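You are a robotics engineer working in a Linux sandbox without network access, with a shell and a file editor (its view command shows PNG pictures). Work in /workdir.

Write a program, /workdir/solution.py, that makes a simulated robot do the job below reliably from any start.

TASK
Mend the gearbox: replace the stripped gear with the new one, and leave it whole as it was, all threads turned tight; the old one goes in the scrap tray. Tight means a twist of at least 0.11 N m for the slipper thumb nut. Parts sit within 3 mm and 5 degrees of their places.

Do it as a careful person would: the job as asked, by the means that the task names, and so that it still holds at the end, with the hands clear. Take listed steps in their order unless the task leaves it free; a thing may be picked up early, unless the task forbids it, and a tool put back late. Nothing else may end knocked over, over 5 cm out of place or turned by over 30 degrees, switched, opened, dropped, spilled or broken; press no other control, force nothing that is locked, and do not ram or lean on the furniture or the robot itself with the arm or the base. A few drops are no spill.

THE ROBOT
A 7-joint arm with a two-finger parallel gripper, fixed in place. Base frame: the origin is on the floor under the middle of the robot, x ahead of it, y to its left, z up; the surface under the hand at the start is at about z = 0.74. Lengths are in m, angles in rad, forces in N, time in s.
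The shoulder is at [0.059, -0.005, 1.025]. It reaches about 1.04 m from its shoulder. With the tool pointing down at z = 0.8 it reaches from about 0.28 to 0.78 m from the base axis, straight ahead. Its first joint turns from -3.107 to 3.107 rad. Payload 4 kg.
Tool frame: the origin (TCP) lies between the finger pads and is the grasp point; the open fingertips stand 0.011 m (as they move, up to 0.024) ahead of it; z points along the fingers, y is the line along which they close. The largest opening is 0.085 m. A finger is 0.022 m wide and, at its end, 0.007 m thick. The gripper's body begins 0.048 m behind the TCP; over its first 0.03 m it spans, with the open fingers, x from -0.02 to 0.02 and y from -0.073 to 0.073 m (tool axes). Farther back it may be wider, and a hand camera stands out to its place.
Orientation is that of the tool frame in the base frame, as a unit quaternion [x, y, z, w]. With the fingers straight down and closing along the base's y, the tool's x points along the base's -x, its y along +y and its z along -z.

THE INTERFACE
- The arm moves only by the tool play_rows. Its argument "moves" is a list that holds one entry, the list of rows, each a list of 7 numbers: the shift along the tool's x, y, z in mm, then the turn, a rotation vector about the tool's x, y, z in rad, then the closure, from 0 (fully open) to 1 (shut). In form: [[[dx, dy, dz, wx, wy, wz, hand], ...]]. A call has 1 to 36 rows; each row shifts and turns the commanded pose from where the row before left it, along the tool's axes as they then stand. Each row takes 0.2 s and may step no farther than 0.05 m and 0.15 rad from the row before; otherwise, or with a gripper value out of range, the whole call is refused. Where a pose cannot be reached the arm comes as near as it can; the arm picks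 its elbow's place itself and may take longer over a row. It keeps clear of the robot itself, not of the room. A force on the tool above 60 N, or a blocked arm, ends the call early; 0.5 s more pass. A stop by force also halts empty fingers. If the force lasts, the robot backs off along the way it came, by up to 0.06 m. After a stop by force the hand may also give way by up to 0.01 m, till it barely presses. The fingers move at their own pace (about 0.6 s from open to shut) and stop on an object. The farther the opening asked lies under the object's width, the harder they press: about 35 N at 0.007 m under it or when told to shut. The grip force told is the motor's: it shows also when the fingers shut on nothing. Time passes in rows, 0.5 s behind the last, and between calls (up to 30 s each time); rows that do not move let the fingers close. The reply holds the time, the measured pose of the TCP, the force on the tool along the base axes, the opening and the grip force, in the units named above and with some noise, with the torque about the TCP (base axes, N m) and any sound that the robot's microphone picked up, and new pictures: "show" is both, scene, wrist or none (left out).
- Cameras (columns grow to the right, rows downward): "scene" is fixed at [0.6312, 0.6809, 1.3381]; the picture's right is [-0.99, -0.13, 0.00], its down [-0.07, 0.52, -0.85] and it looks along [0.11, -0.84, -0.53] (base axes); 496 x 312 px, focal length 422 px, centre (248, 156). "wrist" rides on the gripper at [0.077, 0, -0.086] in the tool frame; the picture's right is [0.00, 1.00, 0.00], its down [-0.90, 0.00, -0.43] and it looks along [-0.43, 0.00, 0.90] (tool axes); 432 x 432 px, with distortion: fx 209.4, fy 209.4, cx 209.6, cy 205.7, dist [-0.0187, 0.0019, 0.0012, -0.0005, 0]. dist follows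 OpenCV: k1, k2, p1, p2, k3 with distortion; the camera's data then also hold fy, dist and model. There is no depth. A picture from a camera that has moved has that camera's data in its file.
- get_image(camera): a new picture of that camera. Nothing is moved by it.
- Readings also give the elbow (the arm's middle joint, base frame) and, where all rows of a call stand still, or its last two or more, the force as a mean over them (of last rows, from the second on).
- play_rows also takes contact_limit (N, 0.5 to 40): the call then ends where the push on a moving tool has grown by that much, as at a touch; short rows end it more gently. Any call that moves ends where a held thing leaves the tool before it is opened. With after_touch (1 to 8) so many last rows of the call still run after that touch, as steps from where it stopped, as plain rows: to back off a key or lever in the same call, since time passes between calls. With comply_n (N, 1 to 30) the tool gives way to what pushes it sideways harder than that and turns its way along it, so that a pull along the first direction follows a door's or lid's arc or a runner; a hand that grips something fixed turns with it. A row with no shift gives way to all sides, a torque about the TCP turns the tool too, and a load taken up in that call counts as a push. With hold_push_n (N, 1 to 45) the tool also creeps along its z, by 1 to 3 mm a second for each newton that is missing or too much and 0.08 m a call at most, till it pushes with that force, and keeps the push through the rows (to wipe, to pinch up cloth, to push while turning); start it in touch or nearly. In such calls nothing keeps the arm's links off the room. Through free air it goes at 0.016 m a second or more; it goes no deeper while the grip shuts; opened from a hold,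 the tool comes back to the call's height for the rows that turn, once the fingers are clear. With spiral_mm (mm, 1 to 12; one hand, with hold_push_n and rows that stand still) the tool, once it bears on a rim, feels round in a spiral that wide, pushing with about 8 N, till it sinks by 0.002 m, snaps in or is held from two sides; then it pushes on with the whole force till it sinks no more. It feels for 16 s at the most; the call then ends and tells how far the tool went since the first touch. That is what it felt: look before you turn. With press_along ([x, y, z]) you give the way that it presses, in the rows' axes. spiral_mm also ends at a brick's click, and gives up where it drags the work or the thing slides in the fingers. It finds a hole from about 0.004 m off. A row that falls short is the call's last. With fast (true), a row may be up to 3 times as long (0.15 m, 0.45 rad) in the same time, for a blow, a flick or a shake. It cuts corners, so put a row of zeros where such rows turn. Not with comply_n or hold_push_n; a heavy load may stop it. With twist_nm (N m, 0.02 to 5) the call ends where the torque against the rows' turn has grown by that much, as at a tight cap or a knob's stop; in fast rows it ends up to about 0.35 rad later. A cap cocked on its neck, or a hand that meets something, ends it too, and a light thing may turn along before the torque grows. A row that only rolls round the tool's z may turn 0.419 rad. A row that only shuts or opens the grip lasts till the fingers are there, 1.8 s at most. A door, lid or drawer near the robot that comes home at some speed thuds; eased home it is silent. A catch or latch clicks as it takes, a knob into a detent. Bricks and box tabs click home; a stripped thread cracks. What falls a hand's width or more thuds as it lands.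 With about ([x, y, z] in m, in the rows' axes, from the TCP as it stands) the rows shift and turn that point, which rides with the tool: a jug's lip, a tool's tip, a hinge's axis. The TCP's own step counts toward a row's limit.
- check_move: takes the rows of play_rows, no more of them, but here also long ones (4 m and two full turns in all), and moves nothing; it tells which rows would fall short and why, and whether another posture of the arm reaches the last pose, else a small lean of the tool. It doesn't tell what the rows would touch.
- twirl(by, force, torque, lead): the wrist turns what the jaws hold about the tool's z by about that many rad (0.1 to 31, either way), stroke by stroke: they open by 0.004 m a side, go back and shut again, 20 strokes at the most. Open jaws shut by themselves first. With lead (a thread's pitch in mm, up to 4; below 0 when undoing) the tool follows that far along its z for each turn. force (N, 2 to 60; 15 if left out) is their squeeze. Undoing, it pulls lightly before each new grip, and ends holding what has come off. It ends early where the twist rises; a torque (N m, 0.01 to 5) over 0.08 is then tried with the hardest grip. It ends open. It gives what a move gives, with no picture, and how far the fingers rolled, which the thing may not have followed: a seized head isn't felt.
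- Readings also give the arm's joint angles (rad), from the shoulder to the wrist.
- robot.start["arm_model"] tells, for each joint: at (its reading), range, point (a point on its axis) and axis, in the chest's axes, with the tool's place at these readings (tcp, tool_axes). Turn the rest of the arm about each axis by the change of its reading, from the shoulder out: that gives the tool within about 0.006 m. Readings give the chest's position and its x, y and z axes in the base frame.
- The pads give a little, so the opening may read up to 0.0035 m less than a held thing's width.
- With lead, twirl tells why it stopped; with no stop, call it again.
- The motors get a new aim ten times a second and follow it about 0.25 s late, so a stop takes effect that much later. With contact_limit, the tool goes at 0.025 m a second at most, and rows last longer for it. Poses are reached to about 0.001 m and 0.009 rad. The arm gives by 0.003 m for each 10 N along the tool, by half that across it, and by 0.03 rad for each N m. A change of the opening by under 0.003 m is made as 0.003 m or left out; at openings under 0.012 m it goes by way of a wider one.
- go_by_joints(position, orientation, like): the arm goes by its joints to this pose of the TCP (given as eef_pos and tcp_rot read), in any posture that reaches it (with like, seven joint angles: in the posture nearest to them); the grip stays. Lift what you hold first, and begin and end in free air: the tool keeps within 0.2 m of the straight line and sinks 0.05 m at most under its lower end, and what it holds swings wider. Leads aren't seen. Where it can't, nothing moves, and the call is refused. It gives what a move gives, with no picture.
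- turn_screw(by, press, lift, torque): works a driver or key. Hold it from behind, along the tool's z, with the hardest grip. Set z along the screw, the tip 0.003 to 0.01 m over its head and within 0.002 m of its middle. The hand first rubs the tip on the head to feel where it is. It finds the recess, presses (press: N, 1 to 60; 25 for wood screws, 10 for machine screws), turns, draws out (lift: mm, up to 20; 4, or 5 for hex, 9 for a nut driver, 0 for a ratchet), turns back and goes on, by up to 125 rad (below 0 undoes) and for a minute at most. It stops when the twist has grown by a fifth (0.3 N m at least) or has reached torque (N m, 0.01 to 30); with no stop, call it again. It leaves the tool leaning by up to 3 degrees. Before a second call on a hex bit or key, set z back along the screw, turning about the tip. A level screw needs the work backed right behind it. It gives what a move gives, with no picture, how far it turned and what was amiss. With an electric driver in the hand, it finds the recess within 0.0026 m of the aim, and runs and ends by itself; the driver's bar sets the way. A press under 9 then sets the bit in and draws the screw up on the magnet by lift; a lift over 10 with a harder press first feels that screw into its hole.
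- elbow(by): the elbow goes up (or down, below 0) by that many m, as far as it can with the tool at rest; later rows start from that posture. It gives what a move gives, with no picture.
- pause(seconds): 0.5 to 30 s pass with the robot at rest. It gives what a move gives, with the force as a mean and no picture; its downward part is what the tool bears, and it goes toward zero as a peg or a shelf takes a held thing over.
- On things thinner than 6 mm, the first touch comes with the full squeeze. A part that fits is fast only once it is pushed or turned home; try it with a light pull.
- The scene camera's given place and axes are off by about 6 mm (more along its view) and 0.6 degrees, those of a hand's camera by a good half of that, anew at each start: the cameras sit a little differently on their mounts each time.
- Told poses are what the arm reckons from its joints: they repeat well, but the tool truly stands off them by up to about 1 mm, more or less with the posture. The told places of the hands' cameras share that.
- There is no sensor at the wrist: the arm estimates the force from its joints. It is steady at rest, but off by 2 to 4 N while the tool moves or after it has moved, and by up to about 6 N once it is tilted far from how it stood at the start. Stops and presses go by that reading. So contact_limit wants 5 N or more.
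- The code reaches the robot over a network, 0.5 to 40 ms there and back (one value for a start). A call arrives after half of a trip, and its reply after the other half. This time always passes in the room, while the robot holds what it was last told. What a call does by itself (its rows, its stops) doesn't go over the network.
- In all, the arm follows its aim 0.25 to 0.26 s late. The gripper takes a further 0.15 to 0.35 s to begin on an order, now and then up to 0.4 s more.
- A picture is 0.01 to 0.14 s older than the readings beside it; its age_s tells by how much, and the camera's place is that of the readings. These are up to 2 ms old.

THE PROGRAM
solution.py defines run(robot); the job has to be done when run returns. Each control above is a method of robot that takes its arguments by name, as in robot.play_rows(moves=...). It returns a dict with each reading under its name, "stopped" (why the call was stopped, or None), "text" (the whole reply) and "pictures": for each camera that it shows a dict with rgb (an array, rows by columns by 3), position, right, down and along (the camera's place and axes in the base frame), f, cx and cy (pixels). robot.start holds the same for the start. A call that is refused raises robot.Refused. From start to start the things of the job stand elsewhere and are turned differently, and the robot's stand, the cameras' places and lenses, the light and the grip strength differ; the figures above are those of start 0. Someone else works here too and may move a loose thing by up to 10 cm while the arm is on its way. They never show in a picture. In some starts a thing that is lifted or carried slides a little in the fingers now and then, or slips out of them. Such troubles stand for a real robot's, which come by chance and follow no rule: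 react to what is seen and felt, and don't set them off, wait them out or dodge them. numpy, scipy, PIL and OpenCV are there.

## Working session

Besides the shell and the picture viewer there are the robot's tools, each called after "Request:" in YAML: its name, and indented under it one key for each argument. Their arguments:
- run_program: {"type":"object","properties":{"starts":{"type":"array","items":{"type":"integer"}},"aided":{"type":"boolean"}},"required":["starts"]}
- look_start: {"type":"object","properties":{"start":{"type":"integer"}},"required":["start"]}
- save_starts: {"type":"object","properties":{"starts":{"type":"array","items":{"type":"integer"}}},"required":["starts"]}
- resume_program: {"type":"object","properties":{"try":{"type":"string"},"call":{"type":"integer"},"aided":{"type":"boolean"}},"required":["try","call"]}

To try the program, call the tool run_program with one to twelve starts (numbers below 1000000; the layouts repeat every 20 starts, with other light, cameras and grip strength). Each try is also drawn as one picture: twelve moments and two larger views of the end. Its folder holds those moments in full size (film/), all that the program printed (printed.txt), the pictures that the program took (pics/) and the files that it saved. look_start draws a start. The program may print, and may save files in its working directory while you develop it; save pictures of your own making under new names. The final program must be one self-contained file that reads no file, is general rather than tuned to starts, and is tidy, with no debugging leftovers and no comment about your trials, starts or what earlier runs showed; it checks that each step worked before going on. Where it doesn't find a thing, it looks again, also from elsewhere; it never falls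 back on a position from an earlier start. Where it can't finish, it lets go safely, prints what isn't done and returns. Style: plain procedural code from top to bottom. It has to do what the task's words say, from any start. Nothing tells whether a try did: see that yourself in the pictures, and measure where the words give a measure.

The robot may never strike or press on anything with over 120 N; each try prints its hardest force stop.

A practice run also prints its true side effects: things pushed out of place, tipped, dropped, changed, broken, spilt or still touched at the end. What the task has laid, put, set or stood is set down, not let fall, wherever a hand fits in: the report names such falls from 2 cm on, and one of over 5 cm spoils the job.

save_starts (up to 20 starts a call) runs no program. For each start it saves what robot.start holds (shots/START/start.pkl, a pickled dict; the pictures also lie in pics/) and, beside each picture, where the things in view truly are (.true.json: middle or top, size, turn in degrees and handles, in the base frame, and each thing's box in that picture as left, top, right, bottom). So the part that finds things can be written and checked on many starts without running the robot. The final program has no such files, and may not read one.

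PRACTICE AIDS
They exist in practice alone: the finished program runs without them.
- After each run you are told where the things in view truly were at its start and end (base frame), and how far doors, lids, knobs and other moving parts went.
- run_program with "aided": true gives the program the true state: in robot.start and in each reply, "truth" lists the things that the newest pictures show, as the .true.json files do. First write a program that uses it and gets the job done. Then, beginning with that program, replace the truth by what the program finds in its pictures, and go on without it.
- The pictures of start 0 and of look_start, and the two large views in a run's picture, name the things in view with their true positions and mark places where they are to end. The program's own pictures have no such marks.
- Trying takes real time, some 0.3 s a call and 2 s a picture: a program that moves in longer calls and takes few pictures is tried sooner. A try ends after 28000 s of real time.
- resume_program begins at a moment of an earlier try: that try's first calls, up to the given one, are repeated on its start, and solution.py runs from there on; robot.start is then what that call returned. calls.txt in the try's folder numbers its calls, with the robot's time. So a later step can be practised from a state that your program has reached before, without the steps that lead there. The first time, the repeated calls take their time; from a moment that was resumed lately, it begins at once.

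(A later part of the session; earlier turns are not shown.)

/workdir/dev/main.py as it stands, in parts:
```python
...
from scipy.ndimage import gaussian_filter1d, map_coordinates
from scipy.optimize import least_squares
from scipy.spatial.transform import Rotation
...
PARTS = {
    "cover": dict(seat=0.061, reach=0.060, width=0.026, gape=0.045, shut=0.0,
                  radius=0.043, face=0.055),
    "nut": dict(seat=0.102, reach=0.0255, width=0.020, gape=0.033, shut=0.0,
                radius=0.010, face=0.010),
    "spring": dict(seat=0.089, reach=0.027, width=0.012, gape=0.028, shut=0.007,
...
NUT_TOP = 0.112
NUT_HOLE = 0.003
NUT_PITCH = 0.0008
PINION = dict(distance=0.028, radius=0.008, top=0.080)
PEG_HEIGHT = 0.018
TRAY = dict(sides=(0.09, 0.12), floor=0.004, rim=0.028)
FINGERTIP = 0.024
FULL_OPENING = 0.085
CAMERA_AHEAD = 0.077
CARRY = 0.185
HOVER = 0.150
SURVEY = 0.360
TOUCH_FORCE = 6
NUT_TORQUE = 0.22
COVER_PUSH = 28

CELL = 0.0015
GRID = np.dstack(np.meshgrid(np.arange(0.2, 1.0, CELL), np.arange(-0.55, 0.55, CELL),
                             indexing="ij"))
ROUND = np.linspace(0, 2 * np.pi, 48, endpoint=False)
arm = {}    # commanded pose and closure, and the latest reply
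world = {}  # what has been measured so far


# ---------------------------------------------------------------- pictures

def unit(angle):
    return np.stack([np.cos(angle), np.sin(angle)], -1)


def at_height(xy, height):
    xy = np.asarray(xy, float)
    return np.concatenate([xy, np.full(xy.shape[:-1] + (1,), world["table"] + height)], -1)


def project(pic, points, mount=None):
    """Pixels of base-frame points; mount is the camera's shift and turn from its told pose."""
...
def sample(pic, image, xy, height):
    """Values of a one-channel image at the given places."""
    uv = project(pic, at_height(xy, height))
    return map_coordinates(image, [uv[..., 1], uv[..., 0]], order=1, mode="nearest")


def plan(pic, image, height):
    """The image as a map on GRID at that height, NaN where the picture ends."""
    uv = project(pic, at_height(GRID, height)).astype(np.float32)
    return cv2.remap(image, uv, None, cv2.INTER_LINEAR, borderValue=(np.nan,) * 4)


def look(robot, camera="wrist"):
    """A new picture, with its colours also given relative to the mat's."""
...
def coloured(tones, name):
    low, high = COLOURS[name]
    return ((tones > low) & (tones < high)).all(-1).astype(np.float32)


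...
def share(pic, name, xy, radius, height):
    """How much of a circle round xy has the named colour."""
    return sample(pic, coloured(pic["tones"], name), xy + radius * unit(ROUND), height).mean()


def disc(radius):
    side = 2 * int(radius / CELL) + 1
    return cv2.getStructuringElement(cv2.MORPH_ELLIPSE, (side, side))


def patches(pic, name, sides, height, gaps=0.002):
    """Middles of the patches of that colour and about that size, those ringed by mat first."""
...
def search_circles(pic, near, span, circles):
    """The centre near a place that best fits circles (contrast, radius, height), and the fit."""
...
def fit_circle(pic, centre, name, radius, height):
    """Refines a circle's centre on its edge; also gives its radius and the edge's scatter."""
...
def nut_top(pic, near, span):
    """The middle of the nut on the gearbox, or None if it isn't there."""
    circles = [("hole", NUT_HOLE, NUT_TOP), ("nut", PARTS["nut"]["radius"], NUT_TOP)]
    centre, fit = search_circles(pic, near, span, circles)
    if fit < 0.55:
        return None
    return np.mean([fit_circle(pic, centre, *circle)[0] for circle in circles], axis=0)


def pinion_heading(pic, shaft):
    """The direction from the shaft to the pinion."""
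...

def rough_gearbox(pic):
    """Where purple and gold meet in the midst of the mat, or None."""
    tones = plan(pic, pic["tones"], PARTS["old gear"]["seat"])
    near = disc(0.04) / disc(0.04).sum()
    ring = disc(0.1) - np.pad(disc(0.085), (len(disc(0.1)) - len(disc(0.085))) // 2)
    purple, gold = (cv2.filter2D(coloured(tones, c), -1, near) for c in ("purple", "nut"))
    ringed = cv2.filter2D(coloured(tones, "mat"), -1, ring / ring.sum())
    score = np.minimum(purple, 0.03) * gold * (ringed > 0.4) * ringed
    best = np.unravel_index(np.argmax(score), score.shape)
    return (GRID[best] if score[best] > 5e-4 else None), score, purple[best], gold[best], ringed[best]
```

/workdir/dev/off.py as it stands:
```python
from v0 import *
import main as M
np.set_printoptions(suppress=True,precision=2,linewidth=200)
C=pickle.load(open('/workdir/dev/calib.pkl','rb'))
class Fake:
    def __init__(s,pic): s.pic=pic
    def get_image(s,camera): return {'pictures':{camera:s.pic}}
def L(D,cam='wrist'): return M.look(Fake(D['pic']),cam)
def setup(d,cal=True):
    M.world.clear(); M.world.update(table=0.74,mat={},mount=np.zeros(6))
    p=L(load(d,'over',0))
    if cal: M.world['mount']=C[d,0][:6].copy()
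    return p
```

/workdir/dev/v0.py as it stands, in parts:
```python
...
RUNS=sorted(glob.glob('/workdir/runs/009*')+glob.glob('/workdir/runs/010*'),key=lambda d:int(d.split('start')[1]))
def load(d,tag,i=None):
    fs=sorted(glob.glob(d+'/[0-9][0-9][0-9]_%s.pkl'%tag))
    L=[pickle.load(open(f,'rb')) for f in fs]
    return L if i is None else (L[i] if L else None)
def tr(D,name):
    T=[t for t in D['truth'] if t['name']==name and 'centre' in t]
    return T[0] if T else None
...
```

```bash
cd /workdir/dev && python - <<'E'
s=open('main.py').read()
s=s[:s.index('\n\ndef rough_gearbox')]
s=s.replace("from scipy.optimize import least_squares","from scipy.optimize import least_squares, minimize")
s=s.replace('''world = {}  # what has been measured so far
''','''world = {}  # what has been measured so far


class Setback(Exception):
    """A step didn't work out."""
''')
s=s.replace("COVER_PUSH = 28\n","COVER_PUSH = 28\nTRIES = 6\n")
s=s.replace("NUT_PITCH = 0.0008\n","NUT_PITCH = 0.0008\nNUT_TRAVEL = 0.0047\nCOVER_TOP = 0.1155\n")
s+='''

def rough_gearbox(pic):
    """Where purple and gold meet in the midst of the mat, or None."""
    tones = plan(pic, pic["tones"], PARTS["old gear"]["seat"])
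    near = disc(0.04) / disc(0.04).sum()
    ring = disc(0.1) - np.pad(disc(0.085), (len(disc(0.1)) - len(disc(0.085))) // 2)
    purple, gold = (cv2.filter2D(coloured(tones, c), -1, near) for c in ("purple", "nut"))
    ringed = cv2.filter2D(coloured(tones, "mat"), -1, ring / ring.sum())
    score = np.minimum(purple, 0.03) * gold * ringed
    best = np.unravel_index(np.argmax(score), score.shape)
    return GRID[best] if score[best] > 6e-4 and ringed[best] > 0.3 else None


def cover_outline(heading):
    """Points on the cover's drop-shaped wall, round the axis of its chimney."""
    wide, narrow, apart = 0.0255, 0.0083, 0.0335
    bend = np.arccos((wide - narrow) / apart)
    tip = (apart, 0) + narrow * unit(np.linspace(0, bend, 7))
    back = wide * unit(np.linspace(bend, np.pi, 30))
    half = np.r_[tip, np.linspace(tip[-1], back[0], 18)[1:-1], back]
    return np.r_[half, half * (1, -1)] @ unit(np.array([heading, heading + np.pi / 2]))


def cover_pose(pic):
    """The clear cover's place and heading from its thin dark outlines on the mat, or None."""
    shade = cv2.morphologyEx(pic["tones"][..., 2], cv2.MORPH_OPEN, np.ones((5, 5)))
    lines = cv2.morphologyEx(shade, cv2.MORPH_BLACKHAT,
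                             cv2.getStructuringElement(cv2.MORPH_ELLIPSE, (7, 7)))
    on_mat = cv2.morphologyEx(coloured(pic["tones"], "mat"), cv2.MORPH_CLOSE, np.ones((5, 5)))
    lines = np.minimum(lines, 0.1) * cv2.erode(on_mat, np.ones((5, 5)))
    wall, chimney = 0.02, 0.0125 * unit(ROUND)
    lines_map = np.nan_to_num(plan(pic, lines, wall))
    lines_map = cv2.GaussianBlur(lines_map, (0, 0), 0.8) - cv2.GaussianBlur(lines_map, (0, 0), 5)
    best = (-np.inf, None)
    for heading in ROUND:
        kernel = np.zeros((61, 61), np.float32)
        kernel[tuple(np.round(30 + cover_outline(heading) / CELL).astype(int).T)] = 1
        score = cv2.filter2D(lines_map, -1, kernel / kernel.sum())
        if score.max() > best[0]:
            best = (score.max(), np.r_[GRID.reshape(-1, 2)[np.argmax(score)], heading])

    def misfit(pose):
        return -(sample(pic, lines, pose[:2] + cover_outline(pose[2]), wall).mean() * 2
                 + sample(pic, lines, pose[:2] + chimney, 0.045).mean()) / 3

    simplex = best[1] + np.r_[np.zeros((1, 3)), np.diag([0.001, 0.001, 0.05])]
    fit = minimize(misfit, best[1], method="Nelder-Mead",
                   options=dict(initial_simplex=simplex, xatol=1e-4))
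    return fit.x if best[0] > 0.006 else None


# ---------------------------------------------------------------- moving

def note(reply):
    arm["reply"] = reply
    return reply


def tcp_place():
    return np.array(arm["reply"]["eef_pos"][:2])


def tcp_height():
    return arm["reply"]["eef_pos"][2] - world["table"]


def orientation(position, yaw):
    """Fingers down, leaning outward only as far as the arm's reach demands."""
    offset = position - arm["shoulder"]
    out = offset[:2] / np.linalg.norm(offset[:2])
    for lean in np.arange(0, 0.6, 0.005):
        wrist = offset - arm["hand"] * np.r_[np.sin(lean) * out, -np.cos(lean)]
        if np.linalg.norm(wrist) < arm["length"] - 0.012:
            break
    tilt = Rotation.from_rotvec(lean * np.array([out[1], -out[0], 0]))
    return tilt * Rotation.from_euler("yz", [np.pi, yaw])


def go_by_joints(robot, xy, height, yaw):
    position = at_height(xy, height)
    bearing = np.arctan2(*(position - arm["shoulder"])[1::-1])
    note(robot.go_by_joints(position=position.tolist(),
                            orientation=orientation(position, yaw).as_quat().tolist(),
                            like=[bearing, 0.5, 0, 1.3, 0, 1.3, yaw - bearing - np.pi]))
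    arm.update(position=position, yaw=yaw)


def check_hold():
    """Raises a Setback if the part that should be in the fingers isn't."""
    name, reply = arm["held"], arm["reply"]
    if name and (reply["grasp_force"] < 3 or abs(reply["opening"] - PARTS[name]["width"]) > 0.004):
        arm["held"] = None
        raise Setback("it isn't in the fingers")


def play(robot, rows, **options):
    """Plays rows of six numbers with the grip as it is, until one call is stopped."""
    rows = [[float(v) for v in row] + [arm["closure"]] for row in rows]
    for first in range(0, len(rows), 36):
        reply = note(robot.play_rows(moves=[rows[first:first + 36]], **options))
        if reply["stopped"]:
            break
    return reply


def regain_pose(robot):
    """After a call that chose its own path: straight up, then back to a known pose."""
    rise = max(CARRY - tcp_height(), 0)
    count = int(rise / 0.008) + 1
    shift = Rotation.from_quat(arm["reply"]["tcp_rot"]).inv().apply([0, 0, 1000 * rise / count])
    play(robot, [[*shift, 0, 0, 0]] * count)
    check_hold()
    go_by_joints(robot, tcp_place(), tcp_height(), arm["yaw"])
    check_hold()


def move(robot, xy, height, yaw=None, step=0.035, **options):
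    """A straight move of the TCP that ends at rest; True unless a touch ended it."""
    if arm["position"] is None:
        regain_pose(robot)
    start, shift = arm["position"], at_height(xy, height) - arm["position"]
    turn = 0 if yaw is None else yaw - arm["yaw"]
    count = int(np.linalg.norm(shift) / step + abs(turn) / 0.12) + 1
    poses = [orientation(start + k * shift, arm["yaw"] + k * turn)
             for k in np.linspace(0, 1, count + 1)]
    rows = [np.r_[a.inv().apply(1000 * shift / count), (a.inv() * b).as_rotvec()]
            for a, b in zip(poses, poses[1:])]
    reply = play(robot, rows + [np.zeros(6)] * 2, **options)
    arm.update(position=start + shift, yaw=arm["yaw"] + turn)
    touched = "on the row's line" in (reply["stopped"] or "")
    if touched:
        arm["position"] = start + shift * ((reply["eef_pos"] - start) @ shift / (shift @ shift))
    elif reply["stopped"] or "out of reach" in reply["text"]:
        arm["position"] = None
        check_hold()
        raise Setback(f"the move fell short ({reply['stopped'] or 'out of reach'})")
    check_hold()
    return not touched


def travel(robot, xy, height, yaw=None):
    """Up to the carrying height, across, and down again."""
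    if arm["position"] is None:
        regain_pose(robot)
    here = arm["position"][:2]
    if np.linalg.norm(xy - here) > 0.005:
        level = max(CARRY, height, arm["position"][2] - world["table"])
        move(robot, here, level, step=0.01 if arm["held"] else 0.035)
        move(robot, xy, level, yaw)
    move(robot, xy, height, yaw, step=0.02)


def touch_down(robot, xy, height):
    """Lowers the tool till it touches; gives how far above the expected height that was."""
    for _ in range(4):
        before = tcp_height()
        move(robot, xy, height - 0.008, step=0.002, contact_limit=TOUCH_FORCE)
        if tcp_height() < height + 0.002 or before - tcp_height() < 0.002:
            break
    return tcp_height() - height


def set_opening(robot, opening):
    arm["closure"] = float(np.clip(1 - opening / FULL_OPENING, 0, 1))
    play(robot, [np.zeros(6)])


def release(robot, opening):
    arm["held"] = None
    set_opening(robot, opening)


def camera_over(xy, yaw):
    """Where the TCP stands when the wrist camera is straight above xy."""
    return xy + CAMERA_AHEAD * unit(yaw)


# ---------------------------------------------------------------- finding things

def find_gearbox(robot):
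    """The rough place of the gearbox's shaft, confirmed by the nut seen from above."""
    for view in ((0.5, 0.0), (0.55, -0.2), (0.55, 0.2), (0.4, -0.35), (0.4, 0.35)):
        go_by_joints(robot, view, SURVEY, np.pi / 2)
        for camera in ("wrist", "scene"):
            pic = look(robot, camera)
            rough = rough_gearbox(pic)
            if rough is not None:
                move(robot, rough - (0.05, 0), SURVEY)
                move(robot, rough, CARRY + 0.04)
                shaft = nut_top(look(robot), rough, 0.04)
                if shaft is not None:
                    return shaft
                move(robot, rough - (0.05, 0), SURVEY)
    raise Setback("the gearbox wasn't found")


def calibrate(robot, rough):
    """Measures the shaft and the wrist camera's true mount by viewing the nut from all round."""
    views = [(np.pi / 2, True), (np.pi / 2, False), (0.4, False), (np.pi, False),
             (1.5 * np.pi, False), (1.5 * np.pi, True), (np.pi / 2, True), (np.pi / 2, False)]
    world["shaft"] = rough
    pics = []
    for yaw, plumb in views:
        if plumb:
            move(robot, camera_over(rough, yaw), CARRY, yaw)
        else:
            move(robot, rough, HOVER, yaw)
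        pics.append(look(robot))
    for span in (0.02, 0.002):
        tops = [(pic, nut_top(pic, world["shaft"], span)) for pic in pics]
        seen = [(pic, project(pic, at_height(xy, NUT_TOP))) for pic, xy in tops if xy is not None]

        def errors(guess):
            top = at_height(guess[6:], NUT_TOP)
            misses = [(project(pic, top, guess[:6]) - pixel) / 0.2 for pic, pixel in seen]
            return np.r_[np.ravel(misses), guess[:6] / (0.003, 0.003, 0.006, 0.005, 0.005, 0.005)]

        fit = least_squares(errors, np.r_[world["mount"], world["shaft"]], x_scale=0.001,
                            loss="soft_l1")
        world.update(mount=fit.x[:6], shaft=fit.x[6:])
    if len(seen) < 6 or np.median(np.abs(fit.fun)) > 2.5:
        raise Setback("the views of the nut don't agree")
    world["heading"] = np.angle(sum(np.exp(1j * pinion_heading(pic, world["shaft"]))
                                    for pic, (_, plumb) in zip(pics, views) if plumb))


def survey(robot):
    """Finds the gearbox, then feels the top of its cover for the table's true height."""
    shaft = find_gearbox(robot)
    for _ in range(3):
        calibrate(robot, shaft)
        shaft = world["shaft"]
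        move(robot, shaft, HOVER)
        set_opening(robot, 0)
        error = touch_down(robot, shaft, COVER_TOP + FINGERTIP)
        move(robot, shaft, HOVER + error)
        set_opening(robot, FULL_OPENING)
        world["table"] += error
        if abs(error) < 0.003:
            world["mount"][:3] += error * np.array([0, 0.43, -0.9])
            # The fingers straddle the gearbox sideways, clear of the pinion.
            world["yaw"] = (world["heading"] - 1.0) % np.pi + 1.0
            return
    raise Setback("the gearbox's height stays uncertain")


def on_gearbox(robot, name):
    """Looks whether the part sits on the gearbox."""
    part, shaft = PARTS[name], world["shaft"]
    travel(robot, shaft, HOVER, world["yaw"])
    set_opening(robot, max(part["gape"], 0.05))
    pic = look(robot)
    if name == "nut":
        return nut_top(pic, shaft, 0.005) is not None
    if name == "cover":
        return share(pic, "purple", shaft, 0.024, part["seat"] + 0.005) < 0.3
    return share(pic, name, shaft, 0.82 * part["radius"], part["seat"] + part["face"]) > 0.4


def sightings(pic, name):
    """Places where the picture seems to show the thing."""
    if name == "cover":
        pose = cover_pose(pic)
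        return [] if pose is None else [pose[:2]]
    if name == "tray":
        return patches(pic, name, TRAY["sides"], TRAY["rim"])
    return patches(pic, name, [2 * PARTS[name]["radius"]] * 2, PARTS[name]["face"])


def inspect(robot, name, xy):
    """Measures a thing from straight above; None if it isn't near xy."""
    for _ in range(3):
        view = camera_over(xy, world["yaw"])
        crowded = min(np.linalg.norm(p - world["shaft"]) for p in (xy, view)) < 0.125
        travel(robot, view, CARRY if crowded or name == "tray" else 0.085, world["yaw"])
        pic = look(robot)
        near = [p for p in sightings(pic, name) if np.linalg.norm(p - xy) < 0.12]
        if not near:
            return None
        last, xy = xy, near[0]
        if np.linalg.norm(xy - last) < 0.008:
            break
    found = dict(xy=xy, foot=0.0, heading=world["heading"])
    if name == "cover":
        found["heading"] = cover_pose(pic)[2]
    elif name != "tray":
        part = PARTS[name]
        if name == "new gear" and share(pic, "black", xy, 0.026, 0.004) > 0.5:
            found["foot"] = PEG_HEIGHT
        circle = (name, part["radius"], found["foot"] + part["face"])
        centre = search_circles(pic, xy, 0.004, [circle])[0]
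        found["xy"], radius, scatter = fit_circle(pic, centre, *circle)
    return found


def candidates(robot, name):
    """Yields places worth a close look: where the thing last was, then what wider views show."""
    if name in world["places"]:
        yield world["places"][name]
    shaft = world["shaft"]
    for shift in ((0, 0), (-0.16, 0), (-0.1, 0.16), (-0.1, -0.16), (-0.28, 0.12), (-0.28, -0.12)):
        view = shaft + shift
        travel(robot, view * max(1, 0.36 / np.linalg.norm(view)), CARRY + 0.04, world["yaw"])
        pics = [look(robot)] if name == "cover" else [look(robot), look(robot, "scene")]
        for xy in [xy for pic in pics for xy in sightings(pic, name)[:2]]:
            if 0.3 < np.linalg.norm(xy) < 0.9:
                yield xy


def locate(robot, name):
    for xy in candidates(robot, name):
        found = inspect(robot, name, xy)
        if found:
            world["places"][name] = found["xy"]
            return found
    raise Setback(f"the {name} wasn't found")


def free_spot(robot, name):
    """Bare mat between the robot and the gearbox, with room for the part and the fingers."""
    shaft, radius = world["shaft"], PARTS[name]["radius"]
    distance = np.linalg.norm(GRID, axis=-1)
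    allowed = (distance > 0.36) & (distance < np.linalg.norm(shaft) - 0.135)
    for other, xy in world["places"].items():
        if other != name and other in PARTS:
            allowed &= np.linalg.norm(GRID - xy, axis=-1) > radius + PARTS[other]["radius"] + 0.045
    for view in (shaft, 0.7 * shaft, 0.7 * shaft + (0, 0.15), 0.7 * shaft - (0, 0.15)):
        travel(robot, view, CARRY)
        pic = look(robot)
        bare = coloured(plan(pic, pic["tones"], 0), "mat").astype(np.uint8)
        bare = cv2.morphologyEx(bare, cv2.MORPH_CLOSE, disc(0.003))
        room = cv2.distanceTransform(bare, cv2.DIST_L2, 5) * CELL
        spots = GRID[allowed & (room > radius + 0.03)]
        if len(spots):
            return spots[np.argmin(np.linalg.norm(spots - shaft, axis=1))]
    raise Setback("there is no free spot on the mat")


def roomiest_yaw(name, xy, height, wanted):
    """The yaw nearest the wanted one at which the hand keeps clear of the other things."""
    shaft, toward = world["shaft"], unit(world["heading"])
    things = [(shaft, 0.015, COVER_TOP), (shaft, 0.03, 0.085),
              (shaft + 0.028 * toward, 0.016, 0.085), (shaft - 0.028 * toward, 0.025, 0.07)]
    for other, place in world["places"].items():
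        if other == "tray":
            things.append((place, 0.06, TRAY["rim"]))
        elif other != name:
            things.append((place, PARTS[other]["radius"], max(PARTS[other]["face"], 0.012)))
    # The hand as upright cylinders: tool x, tool y, radius, and lower end relative to the TCP.
    finger = PARTS[name]["gape"] / 2 + 0.004
    hand = [(x, side * y, radius, low) for side in (1, -1) for x, y, radius, low in (
        (0, finger, 0.012, -FINGERTIP), (0, 0.04, 0.02, 0.015), (0, 0.05, 0.03, 0.048),
        (0.04, 0, 0.03, 0.07), (CAMERA_AHEAD, 0.025, 0.025, 0.07))]

    def merit(yaw):
        gaps = [np.linalg.norm(xy - x * unit(yaw) + y * unit(yaw + np.pi / 2) - place) - r - radius
                for x, y, r, low in hand for place, radius, top in things
                if top + 0.005 > height + low]
        return min(gaps + [0.008]) - 0.001 * abs(yaw - wanted)

    return max(np.clip(wanted + np.r_[0, ROUND, -ROUND], 0.5, 5.7), key=merit)


# ---------------------------------------------------------------- handling the parts

def reach_down(robot, name, xy, height):
    """Lowers the open fingers round a part; gives how far they stopped short."""
    set_opening(robot, PARTS[name]["gape"])
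    for _ in range(3):
        before = tcp_height()
        arrived = move(robot, xy, height, step=0.004, contact_limit=8)
        if arrived or tcp_height() < height + 0.001 or before - tcp_height() < 0.002:
            break
    return tcp_height() - height


def grip(robot, name, xy, heading):
    """Shuts on a part at xy, and notes how it sits along and about the tool's axes."""
    set_opening(robot, PARTS[name]["shut"])
    arm.update(held=name, ahead=(xy - tcp_place()) @ unit(arm["yaw"]),
               turn=heading - arm["yaw"])
    check_hold()


def twirl(robot, sense, **options):
    """Turns the nut some two turns; gives the angle turned and the reply's text."""
    reply = note(robot.twirl(by=13 * sense, lead=1000 * NUT_PITCH * sense, force=30, **options))
    arm.update(position=None, held=None,
               closure=float(np.clip(1 - reply["opening"] / FULL_OPENING, 0, 1)))
    return abs(reply["fingers rolled"]), reply["text"]


def reach_for_nut(robot, raised):
    """Centres the open fingers on the nut, which stands that much above its seat."""
    nut = PARTS["nut"]
    travel(robot, world["shaft"], HOVER, world["yaw"])
    if reach_down(robot, "nut", world["shaft"], nut["seat"] + nut["reach"] + raised) > 0.003:
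        raise Setback("the fingers can't get round it")


def undo_nut(robot):
    turned = 0
    for _ in range(6):
        reach_for_nut(robot, min(turned * NUT_PITCH / (2 * np.pi), NUT_TRAVEL))
        angle, text = twirl(robot, -1)
        turned += angle
        if "come off" in text:
            arm.update(held="nut", closure=1.0, ahead=0.0, turn=0.0)
            return check_hold()
    raise Setback("it doesn't come off its thread")


def tighten_nut(robot):
    """Runs the nut down until a fresh grip meets the full torque almost at once."""
    turned = 0
    for _ in range(8):
        angle, text = twirl(robot, 1, torque=NUT_TORQUE)
        turned += angle
        raised = NUT_TRAVEL - turned * NUT_PITCH / (2 * np.pi)
        if "rose to the torque" in text and angle < 1.5 and raised < 0.0015:
            return
        reach_for_nut(robot, max(raised, 0))
    raise Setback("it doesn't come tight")


def snap_cover(robot):
    for push in (COVER_PUSH, COVER_PUSH + 5):
        reply = play(robot, [np.zeros(6)] * 12, hold_push_n=push)
        arm["position"] = None
        if "snap" in reply["text"]:
            return
    raise Setback("it doesn't snap on")


def take_off(robot, name):
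    part, shaft = PARTS[name], world["shaft"]
    if name == "nut":
        undo_nut(robot)
    elif reach_down(robot, name, shaft, part["seat"] + part["reach"]) > 0.003:
        raise Setback("the fingers can't get round it")
    else:
        grip(robot, name, shaft, world["heading"])
    move(robot, shaft, CARRY, step=0.008)


def pick_up(robot, name):
    part, found = PARTS[name], locate(robot, name)
    xy = found["xy"]
    height = max(found["foot"] + part["reach"], FINGERTIP)
    wanted = (world["yaw"] + found["heading"] - world["heading"]) % (2 * np.pi)
    travel(robot, xy, height + 0.04 if np.linalg.norm(xy - world["shaft"]) > 0.125 else HOVER,
           roomiest_yaw(name, xy, height, wanted))
    if reach_down(robot, name, xy, height) > 0.007:
        raise Setback("the fingers can't get round it")
    grip(robot, name, xy, found["heading"])


def set_down(robot, name, xy, floor, opening):
    height = floor + PARTS[name]["reach"]
    travel(robot, xy, height + 0.02)
    if touch_down(robot, xy, height) > 0.01:
        raise Setback("something is in the way")
    release(robot, opening)
    world["places"][name] = xy
    move(robot, xy, height + 0.04, step=0.01)


def park(robot, name):
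    spot = free_spot(robot, name)
    travel(robot, spot, CARRY, world["yaw"])
    set_down(robot, name, spot, 0, PARTS[name]["gape"])


def scrap(robot, name):
    set_down(robot, name, locate(robot, "tray")["xy"], TRAY["floor"], PARTS[name]["width"] + 0.007)
    tray = locate(robot, "tray")["xy"]
    pic = look(robot)
    gear = coloured(plan(pic, pic["tones"], TRAY["floor"] + PARTS[name]["face"]), name)
    inside = np.linalg.norm(GRID - tray, axis=-1) < TRAY["sides"][0] / 2
    if gear[inside].sum() * CELL ** 2 < 0.5 * np.pi * PARTS[name]["radius"] ** 2:
        raise Setback("it isn't in the tray")


def put_on(robot, name):
    part = PARTS[name]
    yaw = world["yaw"]
    if name == "cover":
        yaw = (world["heading"] - arm["turn"]) % (2 * np.pi)
    aim = world["shaft"] - arm["ahead"] * unit(yaw)
    travel(robot, aim, NUT_TOP + part["reach"] + 0.006, yaw)
    home = part["seat"] + part["reach"] + {"nut": NUT_TRAVEL, "cover": 0.0015}.get(name, 0)
    if touch_down(robot, aim + 0.5 * (aim - tcp_place()), home) > 0.002:
        play(robot, [np.zeros(6)] * 4, hold_push_n=8, spiral_mm=4)
        arm["position"] = None
        check_hold()
    if abs(tcp_height() - home) > 0.0025:
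        raise Setback("it doesn't go down to its seat")
    if name == "nut":
        tighten_nut(robot)
    elif name == "cover":
        snap_cover(robot)
    release(robot, part["gape"])
    world["places"].pop(name, None)
    if not on_gearbox(robot, name):
        raise Setback("it isn't on the gearbox")


def handle(robot, name, step):
    """Takes the part from wherever it is and does the step with it, again after a setback."""
    for _ in range(TRIES):
        try:
            if arm["held"]:
                park(robot, name)
            if on_gearbox(robot, name):
                take_off(robot, name)
            else:
                pick_up(robot, name)
            step(robot, name)
            return
        except Setback as setback:
            print(f"{name}: {setback}")
    raise Setback(f"no success with the {name} in {TRIES} tries")


def withdraw(robot):
    """Sets down what is still held and takes the hand away."""
    try:
        if arm["held"]:
            park(robot, arm["held"])
        travel(robot, 0.45 * tcp_place() / np.linalg.norm(tcp_place()), CARRY + 0.04)
    except (Setback, robot.Refused) as setback:
        print(f"The hand isn't clear: {setback}")


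def run(robot):
    joints = np.array(robot.start["arm_model"]["point"])
    shoulder, elbow, wrist = joints[1], joints[3], joints[5]
    arm.update(reply=robot.start, closure=0.0, held=None, position=None, yaw=np.pi / 2,
               shoulder=np.array([*joints[0, :2], shoulder[2]]) + robot.start["chest position"],
               length=np.linalg.norm(elbow - shoulder) + np.linalg.norm(wrist - elbow),
               hand=np.linalg.norm(robot.start["arm_model"]["tcp"] - wrist))
    world.update(table=0.74, mount=np.zeros(6), mat={}, places={})
    steps = [(name, park) for name in ("cover", "nut", "spring", "plate")]
    steps += [("old gear", scrap)]
    steps += [(name, put_on) for name in ("new gear", "plate", "spring", "nut", "cover")]
    try:
        survey(robot)
        while steps:
            handle(robot, *steps[0])
            steps.pop(0)
        print("The gearbox is mended.")
    except (Setback, robot.Refused) as setback:
        print(f"Stopped: {setback}. Not done: "
              + ", ".join(f"{step.__name__.replace('_', ' ')} the {name}" for name, step in steps))
    withdraw(robot)
'''
open('main.py','w').write(s)
E
cat > wrap.py <<'E'


# ======== development wrapper ========
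import sys as _sys, pickle as _pk, inspect as _ins, traceback as _tb
np.set_printoptions(suppress=True, precision=2, linewidth=200)
_KEYS=('time_s','eef_pos','tcp_rot','contact_force','ft_torque','opening','grasp_force','joint angles','elbow','chest','joints allow','mean force')
_D={'n':0,'calls':0,'truth':{}}
_NAMES={'gear cover':'cover','slipper thumb nut':'nut','slipper spring':'spring','slipper plate':'plate','stripped gear':'old gear','new gear':'new gear','scrap tray':'tray'}
def _stack():
    return [f.function for f in _ins.stack(0)[2:] if f.function in globals() and f.function not in ('run','_run','play','note','look','handle')][::-1]
def _log(*a): print(*a,file=_D['f'])
class _Spy:
    def __init__(s,r): s.r=r; s.start=r.start; s.Refused=r.Refused
    def __getattr__(s,k):
        def call(**kw):
            st=_stack(); r=getattr(s.r,k)(**kw); _D['calls']+=1
            if k=='get_image':
                cam=kw['camera']; tag='-'.join(st[-2:])+'_'+str(_D.get('part','')).replace(' ','')
                _pk.dump({'pic':r['pictures'][cam],'camera':cam,'truth':r.get('truth'),'reply':{k:v for k,v in arm['reply'].items() if k!='pictures'},'world':dict(world),'held':arm['held']},open('%03d_%s.pkl'%(_D['n'],tag),'wb'))
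                ch=[]
                for t in r.get('truth') or []:
                    if 'centre' in t and t['name'] in _NAMES:
                        v=(t['centre'],t['yaw'],t['tilt']); n=_NAMES[t['name']]
                        if _D['truth'].get(n)!=v: ch.append('%s %s %s %s'%(n,*v))
                        _D['truth'][n]=v
                _log('#%d pic %03d %s %s'%(_D['calls'],_D['n'],cam,tag),ch or ''); _D['n']+=1
            else:
                extra=[l[:110] for l in r['text'].split('\n') if not l.startswith(_KEYS)]
                extra=['touch' if 'as much as was asked' in l else l for l in extra]
                o={a:b for a,b in kw.items() if a not in('moves','position','orientation','like')}
                if extra or o or k!='play_rows' or st[-1]=='set_opening':
                    _log('#%d'%_D['calls'],k,'>'.join(st),o or '','t',r['time_s'],'p',r['eef_pos'],'F',r['contact_force'],'Tz',r['ft_torque'][2],'o',r['opening'],'g',r['grasp_force'],extra or '')
            return r
        return call
def _trace(name):
    f=globals()[name]
    def g(*a,**k):
        if name=='handle': _D['part']=a[1]; _log('==',a[1],a[2].__name__)
        try: out=f(*a,**k)
        except Setback as e: _log('   !!',name,e); raise
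        if name=='survey': _log('   survey',{k:np.round(np.array(world[k])*1000,2) for k in('table','mount','shaft')},np.degrees(world['heading']))
        elif name=='grip': _log('   ahead %.2f turn %.1f'%(arm['ahead']*1e3,np.degrees(arm['turn'])))
        elif name=='inspect': _log('   inspect',a[1],out and {k:np.round(np.array(v)*(57.3 if k=='heading' else 1000),2) for k,v in out.items()})
        elif name!='handle': _log('   ',name,np.round(np.array(out)*1000,1) if not isinstance(out,(bool,np.bool_)) else out)
        return out
    g.__name__=name; globals()[name]=g
for _n in ('handle','survey','grip','inspect','touch_down','on_gearbox','free_spot','roomiest_yaw'): _trace(_n)
_run=run
def run(robot):
    _D['f']=open('log.txt','w',buffering=1)
    try: _run(_Spy(robot))
    except Exception: _log(_tb.format_exc()); print(_tb.format_exc()[-700:])
E
cat > t8.py <<'E'
from off import *
import time
for d in RUNS:
    setup(d); g=C[d,0][6:8]; o=d[-7:]
    for tag in ('cover_far','cover_near','cover_park','nut_far','plate_far','new_far'):
        D=load(d,tag,0)
        if D is None: continue
        t0=time.time(); p=M.cover_pose(L(D)); t=tr(D,'gear cover')
        if p is None: o+=' None'; continue
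        if t is None: o+=' ?'; continue
        o+=' %s'%np.round(np.r_[(p[:2]-np.array(t['centre'][:2])-[0,.0078]-(g-shaft(d)))*1e3,np.degrees(p[2])-270],1)
    print(o,round(time.time()-t0,2))
    o='    '
    for tag in ('cal','stack','spring_on','plate_on','old_on','bare','new_done','plate_done','spring_done','nut_done','cover_done'):
        D=load(d,tag,2 if tag=='cal' else 0)
        if D is None: continue
        pic=L(D); P=M.PARTS
        v=[M.search_circles(pic,g,0.005,[("hole",.003,.112),("nut",.01,.112)])[1],M.share(pic,'purple',g,.024,.066)]+[M.share(pic,n,g,.82*P[n]['radius'],P[n]['seat']+P[n]['face']) for n in('spring','plate','old gear','new gear')]
        globals().setdefault('A',{}).setdefault(tag,[]).append(v)
for k,v in A.items(): print('%-12s'%k,np.min(v,0),np.max(v,0))
E
time python t8.py
```

```text
_start0 [ 0.4  0.3 -0.4] [ 0.1 -0.2  0.3] [-0.  -0.1 -1.1] [ 0.6 -2.4 -0.3] [   0.7  -13.7 -177.7] [  13.2  -14.9 -167. ] 0.75
_start2 [-0.2 -0.3 -0.3] [ 0.4 -1.1  0. ] [ 0.  -0.6  0.2] [-0.1 -2.1  0.2] [   0.1  -15.3 -175.3] [449.4 244.  -19.6] 0.69
_start3 [ 251.7  448.5 -211.7] [ 204.7  280.  -172.5] [ 205.2  285.4 -181. ] [299.  376.2 -36.6] [298.5 235.6 -36.8] [  14.   -15.5 -165.5] 0.66
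_start4 [ 0.5  0.2 -1.4] [ 0.6 -0.1 -1.3] [ 0.6 -0.2 -0.8] [ 0.2 -3.1  0.1] [   0.   -13.5 -180. ] [  14.3  -14.7 -164.1] 0.66
_start5 [0.3 0.1 0.7] [ 0.2 -0.1  0.9] [0.1 0.1 0.3] [ 0.7 -3.1  0.5] [   0.9  -14.2 -176.2] [453.4 231.4  58.2] 0.67
_start6 [ 1.1 -0.   0.1] [ 125.9  -78.1 -238.9] [ -98.1   82.8 -108.9] [ 1.1 -3.4  0. ] [   0.2  -15.3 -180.3] [  16.5  -15.9 -163.7] 0.64
_start7 [ 0.1 -0.6 -0.7] [ 0.3 -0.7 -0.8] [ 0.5 -0.7 -1.3] [ 0.3 -2.8  1.3] [   0.6  -14.3 -177.9] [ 198.6  105.8 -202.1] 0.65
_start8 [ 0.5  0.8 -1. ] [ 0.1 -0.1 -0.1] [0.1 0.2 0.2] [ 0.4 -4.   0.5] [   0.   -14.4 -180.4] [399.9  -4.4 -38.5] 0.67
_start9 [ 0.9 -0.4 -0.5] [ 1.  -0.8 -0.9] [ 0.7 -0.8 -0.7] [ 1.4 -3.2  0.9] [   1.5  -17.4 -179.8] [ 220.2   11.3 -183.9] 0.66
start10 [ 0.2 -0.4 -0.7] [ 0.2 -1.  -0. ] [ 0.6 -0.8 -0.7] [ 0.4 -3.6  1.8] [ 484.   413.5 -173. ] [468.9 229.5 -65.7] 0.65
start11 [-0.  -0.3 -0.1] [ 0.3 -0.2  0.3] [ 0.4 -0.4 -0.2] [ 0.3 -2.4  1.1] [ -0.4   1.5 -21.3] [452.7 231.4  64.8] 0.7
start12 [ 0.2 -0.4 -0.1] [-0.1 -0.7  0.8] [ 0.2 -1.2 -0. ] [ 0.2 -2.8  1. ] [  -0.3  -14.7 -178.9] [  14.2  -15.4 -165.2] 0.66
start14 [ 0.1 -0.2 -1.3] [ 0.1 -0.3 -0.6] [ 0.3 -0.5 -0.6] [ 0.6 -3.2  0.4] [   0.4  -15.8 -180.1] [450.9 240.7 -23.1] 0.69
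start15 [-0.3 -0.2 -0.5] [ 0.1 -0.5 -0.7] [-0.1 -0.5 -0.3] [-0.2 -3.1  0.3] [  -0.3  -13.6 -178.1] [456.5 239.4 -40. ] 0.69
start16 [ 0.6 -0.1 -0.6] [ 0.2 -0.7 -0.1] [ 0.3 -0.7  0.4] [ 0.6 -2.6  0.8] [   0.6  -16.1 -179.6] [  14.2  -15.7 -167.3] 0.71
start17 [ 0.7  0.8 -0.2] [ 0.9  0.5 -0.7] [ 0.9 -0.1 -0.3] [ 1.1 -3.   0.3] [  1.8   3.1 -22.6] [455.4 239.3 -30.8] 0.78
start18 [ 0.4 -0.2 -0. ] [ 0.7 -3.4  0.4] [  0.3   1.3 -22. ] [ 276.4   32.8 -225.4] 0.71
start19 [ 0.4 -0.4 -1. ] [-161.9  323.1 -137.4] [-199.9  295.1   36.4] [ 0.9 -3.9  0.3] [  1.3   0.1 -22.7] [  14.3  -15.5 -166.5] 0.74
cal          [0.81 0.09 0.   0.   0.   0.  ] [0.94 0.17 0.   0.   0.   0.  ]
stack        [0.88 0.37 0.   0.67 0.64 0.  ] [0.93 0.41 0.   0.71 0.77 0.  ]
spring_on    [0.4  0.38 0.75 0.76 0.46 0.  ] [0.5  0.4  0.83 0.79 0.53 0.  ]
plate_on     [0.33 0.37 0.   0.89 0.46 0.  ] [0.45 0.4  0.   0.91 0.55 0.  ]
old_on       [0.35 0.36 0.   0.   0.92 0.  ] [0.53 0.4  0.   0.   0.94 0.  ]
bare         [0.25 0.83 0.08 0.   0.   0.  ] [0.37 0.85 0.16 0.   0.   0.  ]
new_done     [0.41 0.35 0.   0.   0.   0.88] [0.52 0.4  0.   0.   0.   0.95]
plate_done   [0.34 0.37 0.   0.89 0.   0.42] [0.41 0.41 0.   0.91 0.   0.73]
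spring_done  [0.38 0.37 0.78 0.76 0.   0.34] [0.5  0.41 0.86 0.78 0.   0.65]
nut_done     [0.92 0.37 0.   0.67 0.16 0.43] [0.97 0.42 0.   0.7  0.19 0.54]
cover_done   [0.8  0.08 0.   0.   0.   0.  ] [0.94 0.18 0.   0.   0.   0.41]
real	1m19.106s
user	1m17.091s
sys	0m1.575s
```

```bash
cd /workdir/dev && python - <<'E'
s=open('main.py').read()
old=s[s.index("    lines = np.minimum(lines, 0.1) * cv2.erode"):s.index("    def misfit(pose)")]
new='''    on_mat = cv2.erode(on_mat, np.ones((5, 5)))
    lines = np.minimum(lines, 0.08) * on_mat
    wall, chimney = 0.02, 0.0125 * unit(ROUND)
    lines_map = np.nan_to_num(plan(pic, lines, wall))
    lines_map = cv2.GaussianBlur(lines_map, (0, 0), 0.8) - cv2.GaussianBlur(lines_map, (0, 0), 5)
    possible = cv2.erode(np.nan_to_num(plan(pic, on_mat, wall)), disc(0.02)) > 0.9
    possible &= np.linalg.norm(GRID - pic["position"][:2], axis=-1) < 0.22
    best = (-np.inf, None)
    for heading in ROUND:
        kernel = np.zeros((61, 61), np.float32)
        kernel[tuple(np.round(30 + cover_outline(heading) / CELL).astype(int).T)] = 1
        score = cv2.filter2D(lines_map, -1, kernel / kernel.sum()) * possible
        if score.max() > best[0]:
            best = (score.max(), np.r_[GRID.reshape(-1, 2)[np.argmax(score)], heading])

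'''
s=s.replace(old,new).replace("    return fit.x if best[0] > 0.006 else None","    world['dbg']=(best[0],-fit.fun)\n    return fit.x if best[0] > 0.006 else None")
s=s.replace("if fit < 0.55:","if fit < 0.62:")
open('main.py','w').write(s)
E
cat > t8.py <<'E'
from off import *
import time
for d in RUNS:
    setup(d); g=C[d,0][6:8]; o=d[-7:]
    for tag in ('cover_far','cover_near','nut_far','nut_done','cal','tray'):
        D=load(d,tag,0)
        if D is None: continue
        t0=time.time(); p=M.cover_pose(L(D)); t=tr(load(d,'cover_park',0),'gear cover')
        o+=' |%.0f %.0f'%tuple(np.array(M.world['dbg'])*1e3)
        if p is None: o+=' None'; continue
        o+=' %s'%np.round(np.r_[(p[:2]-np.array(t['centre'][:2])-[0,.0078]-(g-shaft(d)))*1e3,np.degrees(p[2])-270],1)
    print(o)
    for tag in ('cal','stack','nut_done','cover_done'):
        D=load(d,tag,2 if tag=='cal' else 0)
        if D is None: continue
        pic=L(D); P=M.PARTS
        v=[M.share(pic,'purple',g+[0,-.028],r,z) for r,z in((.011,.07),(.011,.08),(.012,.075))]
        globals().setdefault('A',{}).setdefault(tag,[]).append(v)
for k,v in A.items(): print('%-12s'%k,np.min(v,0),np.max(v,0))
E
time python t8.py
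```

```text
_start0 |17 42 [ 0.4 -0.1 -0.7] |17 36 [ 0.1 -0.3  0.3] |21 38 [ 0.6 -2.5  0.4] |12 20 [ 255.8 -164.9 -226.3] |13 17 [ 269.3 -124.3   12. ] |11 15 [ 230.4 -254.5 -227.5]
_start2 |16 43 [-0.1 -0.4 -0.8] |15 36 [ 0.3 -1.1  0.1] |17 36 [-0.2 -2.1  0.6] |11 20 [ 273.1 -201.    23.5] |14 25 [ 277.8 -183.3 -217.7] |13 25 [ 252.8 -375.8 -219.2]
_start3 |15 39 [ 0.2 -0.8 -1. ] |15 33 [ 0.1 -0.6 -0.4] |17 34 [-0.1 -3.1  0.2] |10 17 [ 270.9  -76.2 -214.3] |13 24 [ 275.2  -66.1 -210. ] |10 20 [ 262.  -221.2 -213.8]
_start4 |17 42 [ 0.5  0.  -0.9] |16 35 [ 0.5 -0.4  0.2] |22 39 [ 0.1 -2.6  0.3] |12 19 [304.8 -79.7  18.4] |14 23 [ 267.9 -272.2   19.1] |13 22 [ 264.5 -285.4   18.8]
_start5 |15 41 [ 0.4 -0.1  0.4] |16 36 [ 0.3 -0.3 -0.3] |20 38 [ 0.6 -3.1  1. ] |11 18 [278.7 -97.4  36.6] |13 26 [ 281.1  -79.6 -210. ] |12 21 [ 301.5 -373.4   36.3]
_start6 |14 38 [ 1.1 -0.1  0.1] |15 34 [ 1.  -1.   0.6] |18 36 [ 1.  -3.3  0.3] |12 18 [ 312.6 -105.8   25.3] |13 23 [ 313.5 -124.    24.3] |10 22 [ 298.9 -223.8 -220. ]
_start7 |16 40 [ 0.2 -0.7 -0.9] |17 37 [ 0.3 -0.8 -0.9] |21 38 [ 0.3 -2.7  0.3] |10 15 [ 204.   -15.1 -206.6] |12 16 [203.8 -29.5  37.9] |8 16 [ 320.6 -272.  -119.1]
_start8 |16 40 [ 0.5  0.7 -1. ] |15 34 [ 0.1 -0.3 -0. ] |18 36 [ 0.2 -3.7  1.1] |14 21 [ 334.2 -117.3 -217.5] |13 17 [ 308.7 -289.6 -219.9] |15 24 [  10.6  -20.4 -181. ]
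_start9 |16 41 [ 0.9 -0.6 -0.5] |15 35 [ 1.  -1.1 -0.9] |20 37 [ 1.4 -2.8  0.7] |12 19 [ 216.1    4.6 -186.3] |13 25 [ 221.6   -4.  -193.7] |10 17 [ 311.7 -264.7 -188.9]
start10 |17 42 [ 0.3 -0.5 -0.7] |16 36 [ 0.2 -1.1  0. ] |21 40 [ 0.4 -3.6  1.8] |10 17 [ 242.5 -260.5 -193.6] |11 16 [ 236.1 -232.9   44.4] |11 20 [ 246.6 -294.6 -195.4]
start11 |17 43 [-0.  -0.4  0.1] |16 37 [ 0.3 -0.2  0.3] |20 39 [ 0.3 -2.3  1.1] |13 23 [304.4 -65.   11.1] |12 19 [ 287.8 -119.     6.5] |12 16 [ 240.7 -261.3 -229.2]
start12 |17 43 [ 0.4 -0.7 -0.6] |17 37 [-0.1 -0.9  0.8] |19 38 [ 0.1 -2.5  1.2] |10 14 [  87.  -163.6   30.6] |11 21 [302.3 -52.9  35.6] |10 17 [ 314.4 -269.7 -205.9]
start14 |16 40 [ 0.1 -0.7 -0.8] |15 34 [ 0.1 -0.5 -0.6] |20 37 [ 0.6 -3.1  0.2] |10 16 [ 318.7 -177.4 -207.5] |11 24 [ 318.5  -84.6 -206.4] |11 20 [ 325.2 -164.2   32.7]
start15 |16 43 [-0.3 -0.3 -0.5] |17 36 [ 0.1 -0.6 -0.6] |21 39 [-0.2 -3.   0. ] |10 17 [305.4 -77.3  32.9] |12 22 [307.8 -68.4  35.1] |11 17 [ 311.6 -279.7 -209.7]
start16 |17 42 [ 0.6 -0.5 -0.5] |15 36 [ 0.2 -0.8 -0.2] |21 39 [ 0.5 -2.6  0.6] |12 19 [ 320.7  -82.  -213. ] |12 22 [ 314.5 -219.8   31.1] |12 20 [ 310.9 -255.7 -213.5]
start17 |15 40 [ 0.8  0.7 -0.7] |18 38 [ 0.9  0.2 -0.8] |19 37 [ 1.  -2.4  0.3] |11 21 [249.  -83.2  38.2] |14 27 [245.8 -10.3  32.2] |11 19 [ 259.4 -216.9   40. ]
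start18 |21 38 [ 0.5 -2.8  0.9] |14 19 [ 238.4 -135.9 -225.1] |6 10 None
start19 |15 40 [ 0.5 -0.7 -1.2] |14 34 [ 0.1 -0.8 -0.1] |19 36 [ 0.7 -3.8  0.8] |11 16 [209.8 -25.1  30.1] |11 16 [210.  -35.8  28.3] |7 14 [ 265.8 -298.1 -242.1]
cal          [0.02 0.   0.05] [0.22 0.1  0.3 ]
stack        [0.68 0.5  0.67] [0.72 0.61 0.7 ]
nut_done     [0.7  0.53 0.69] [0.74 0.63 0.71]
cover_done   [0.01 0.   0.06] [0.25 0.12 0.33]
real	1m31.009s
user	1m26.265s
sys	0m2.869s
```

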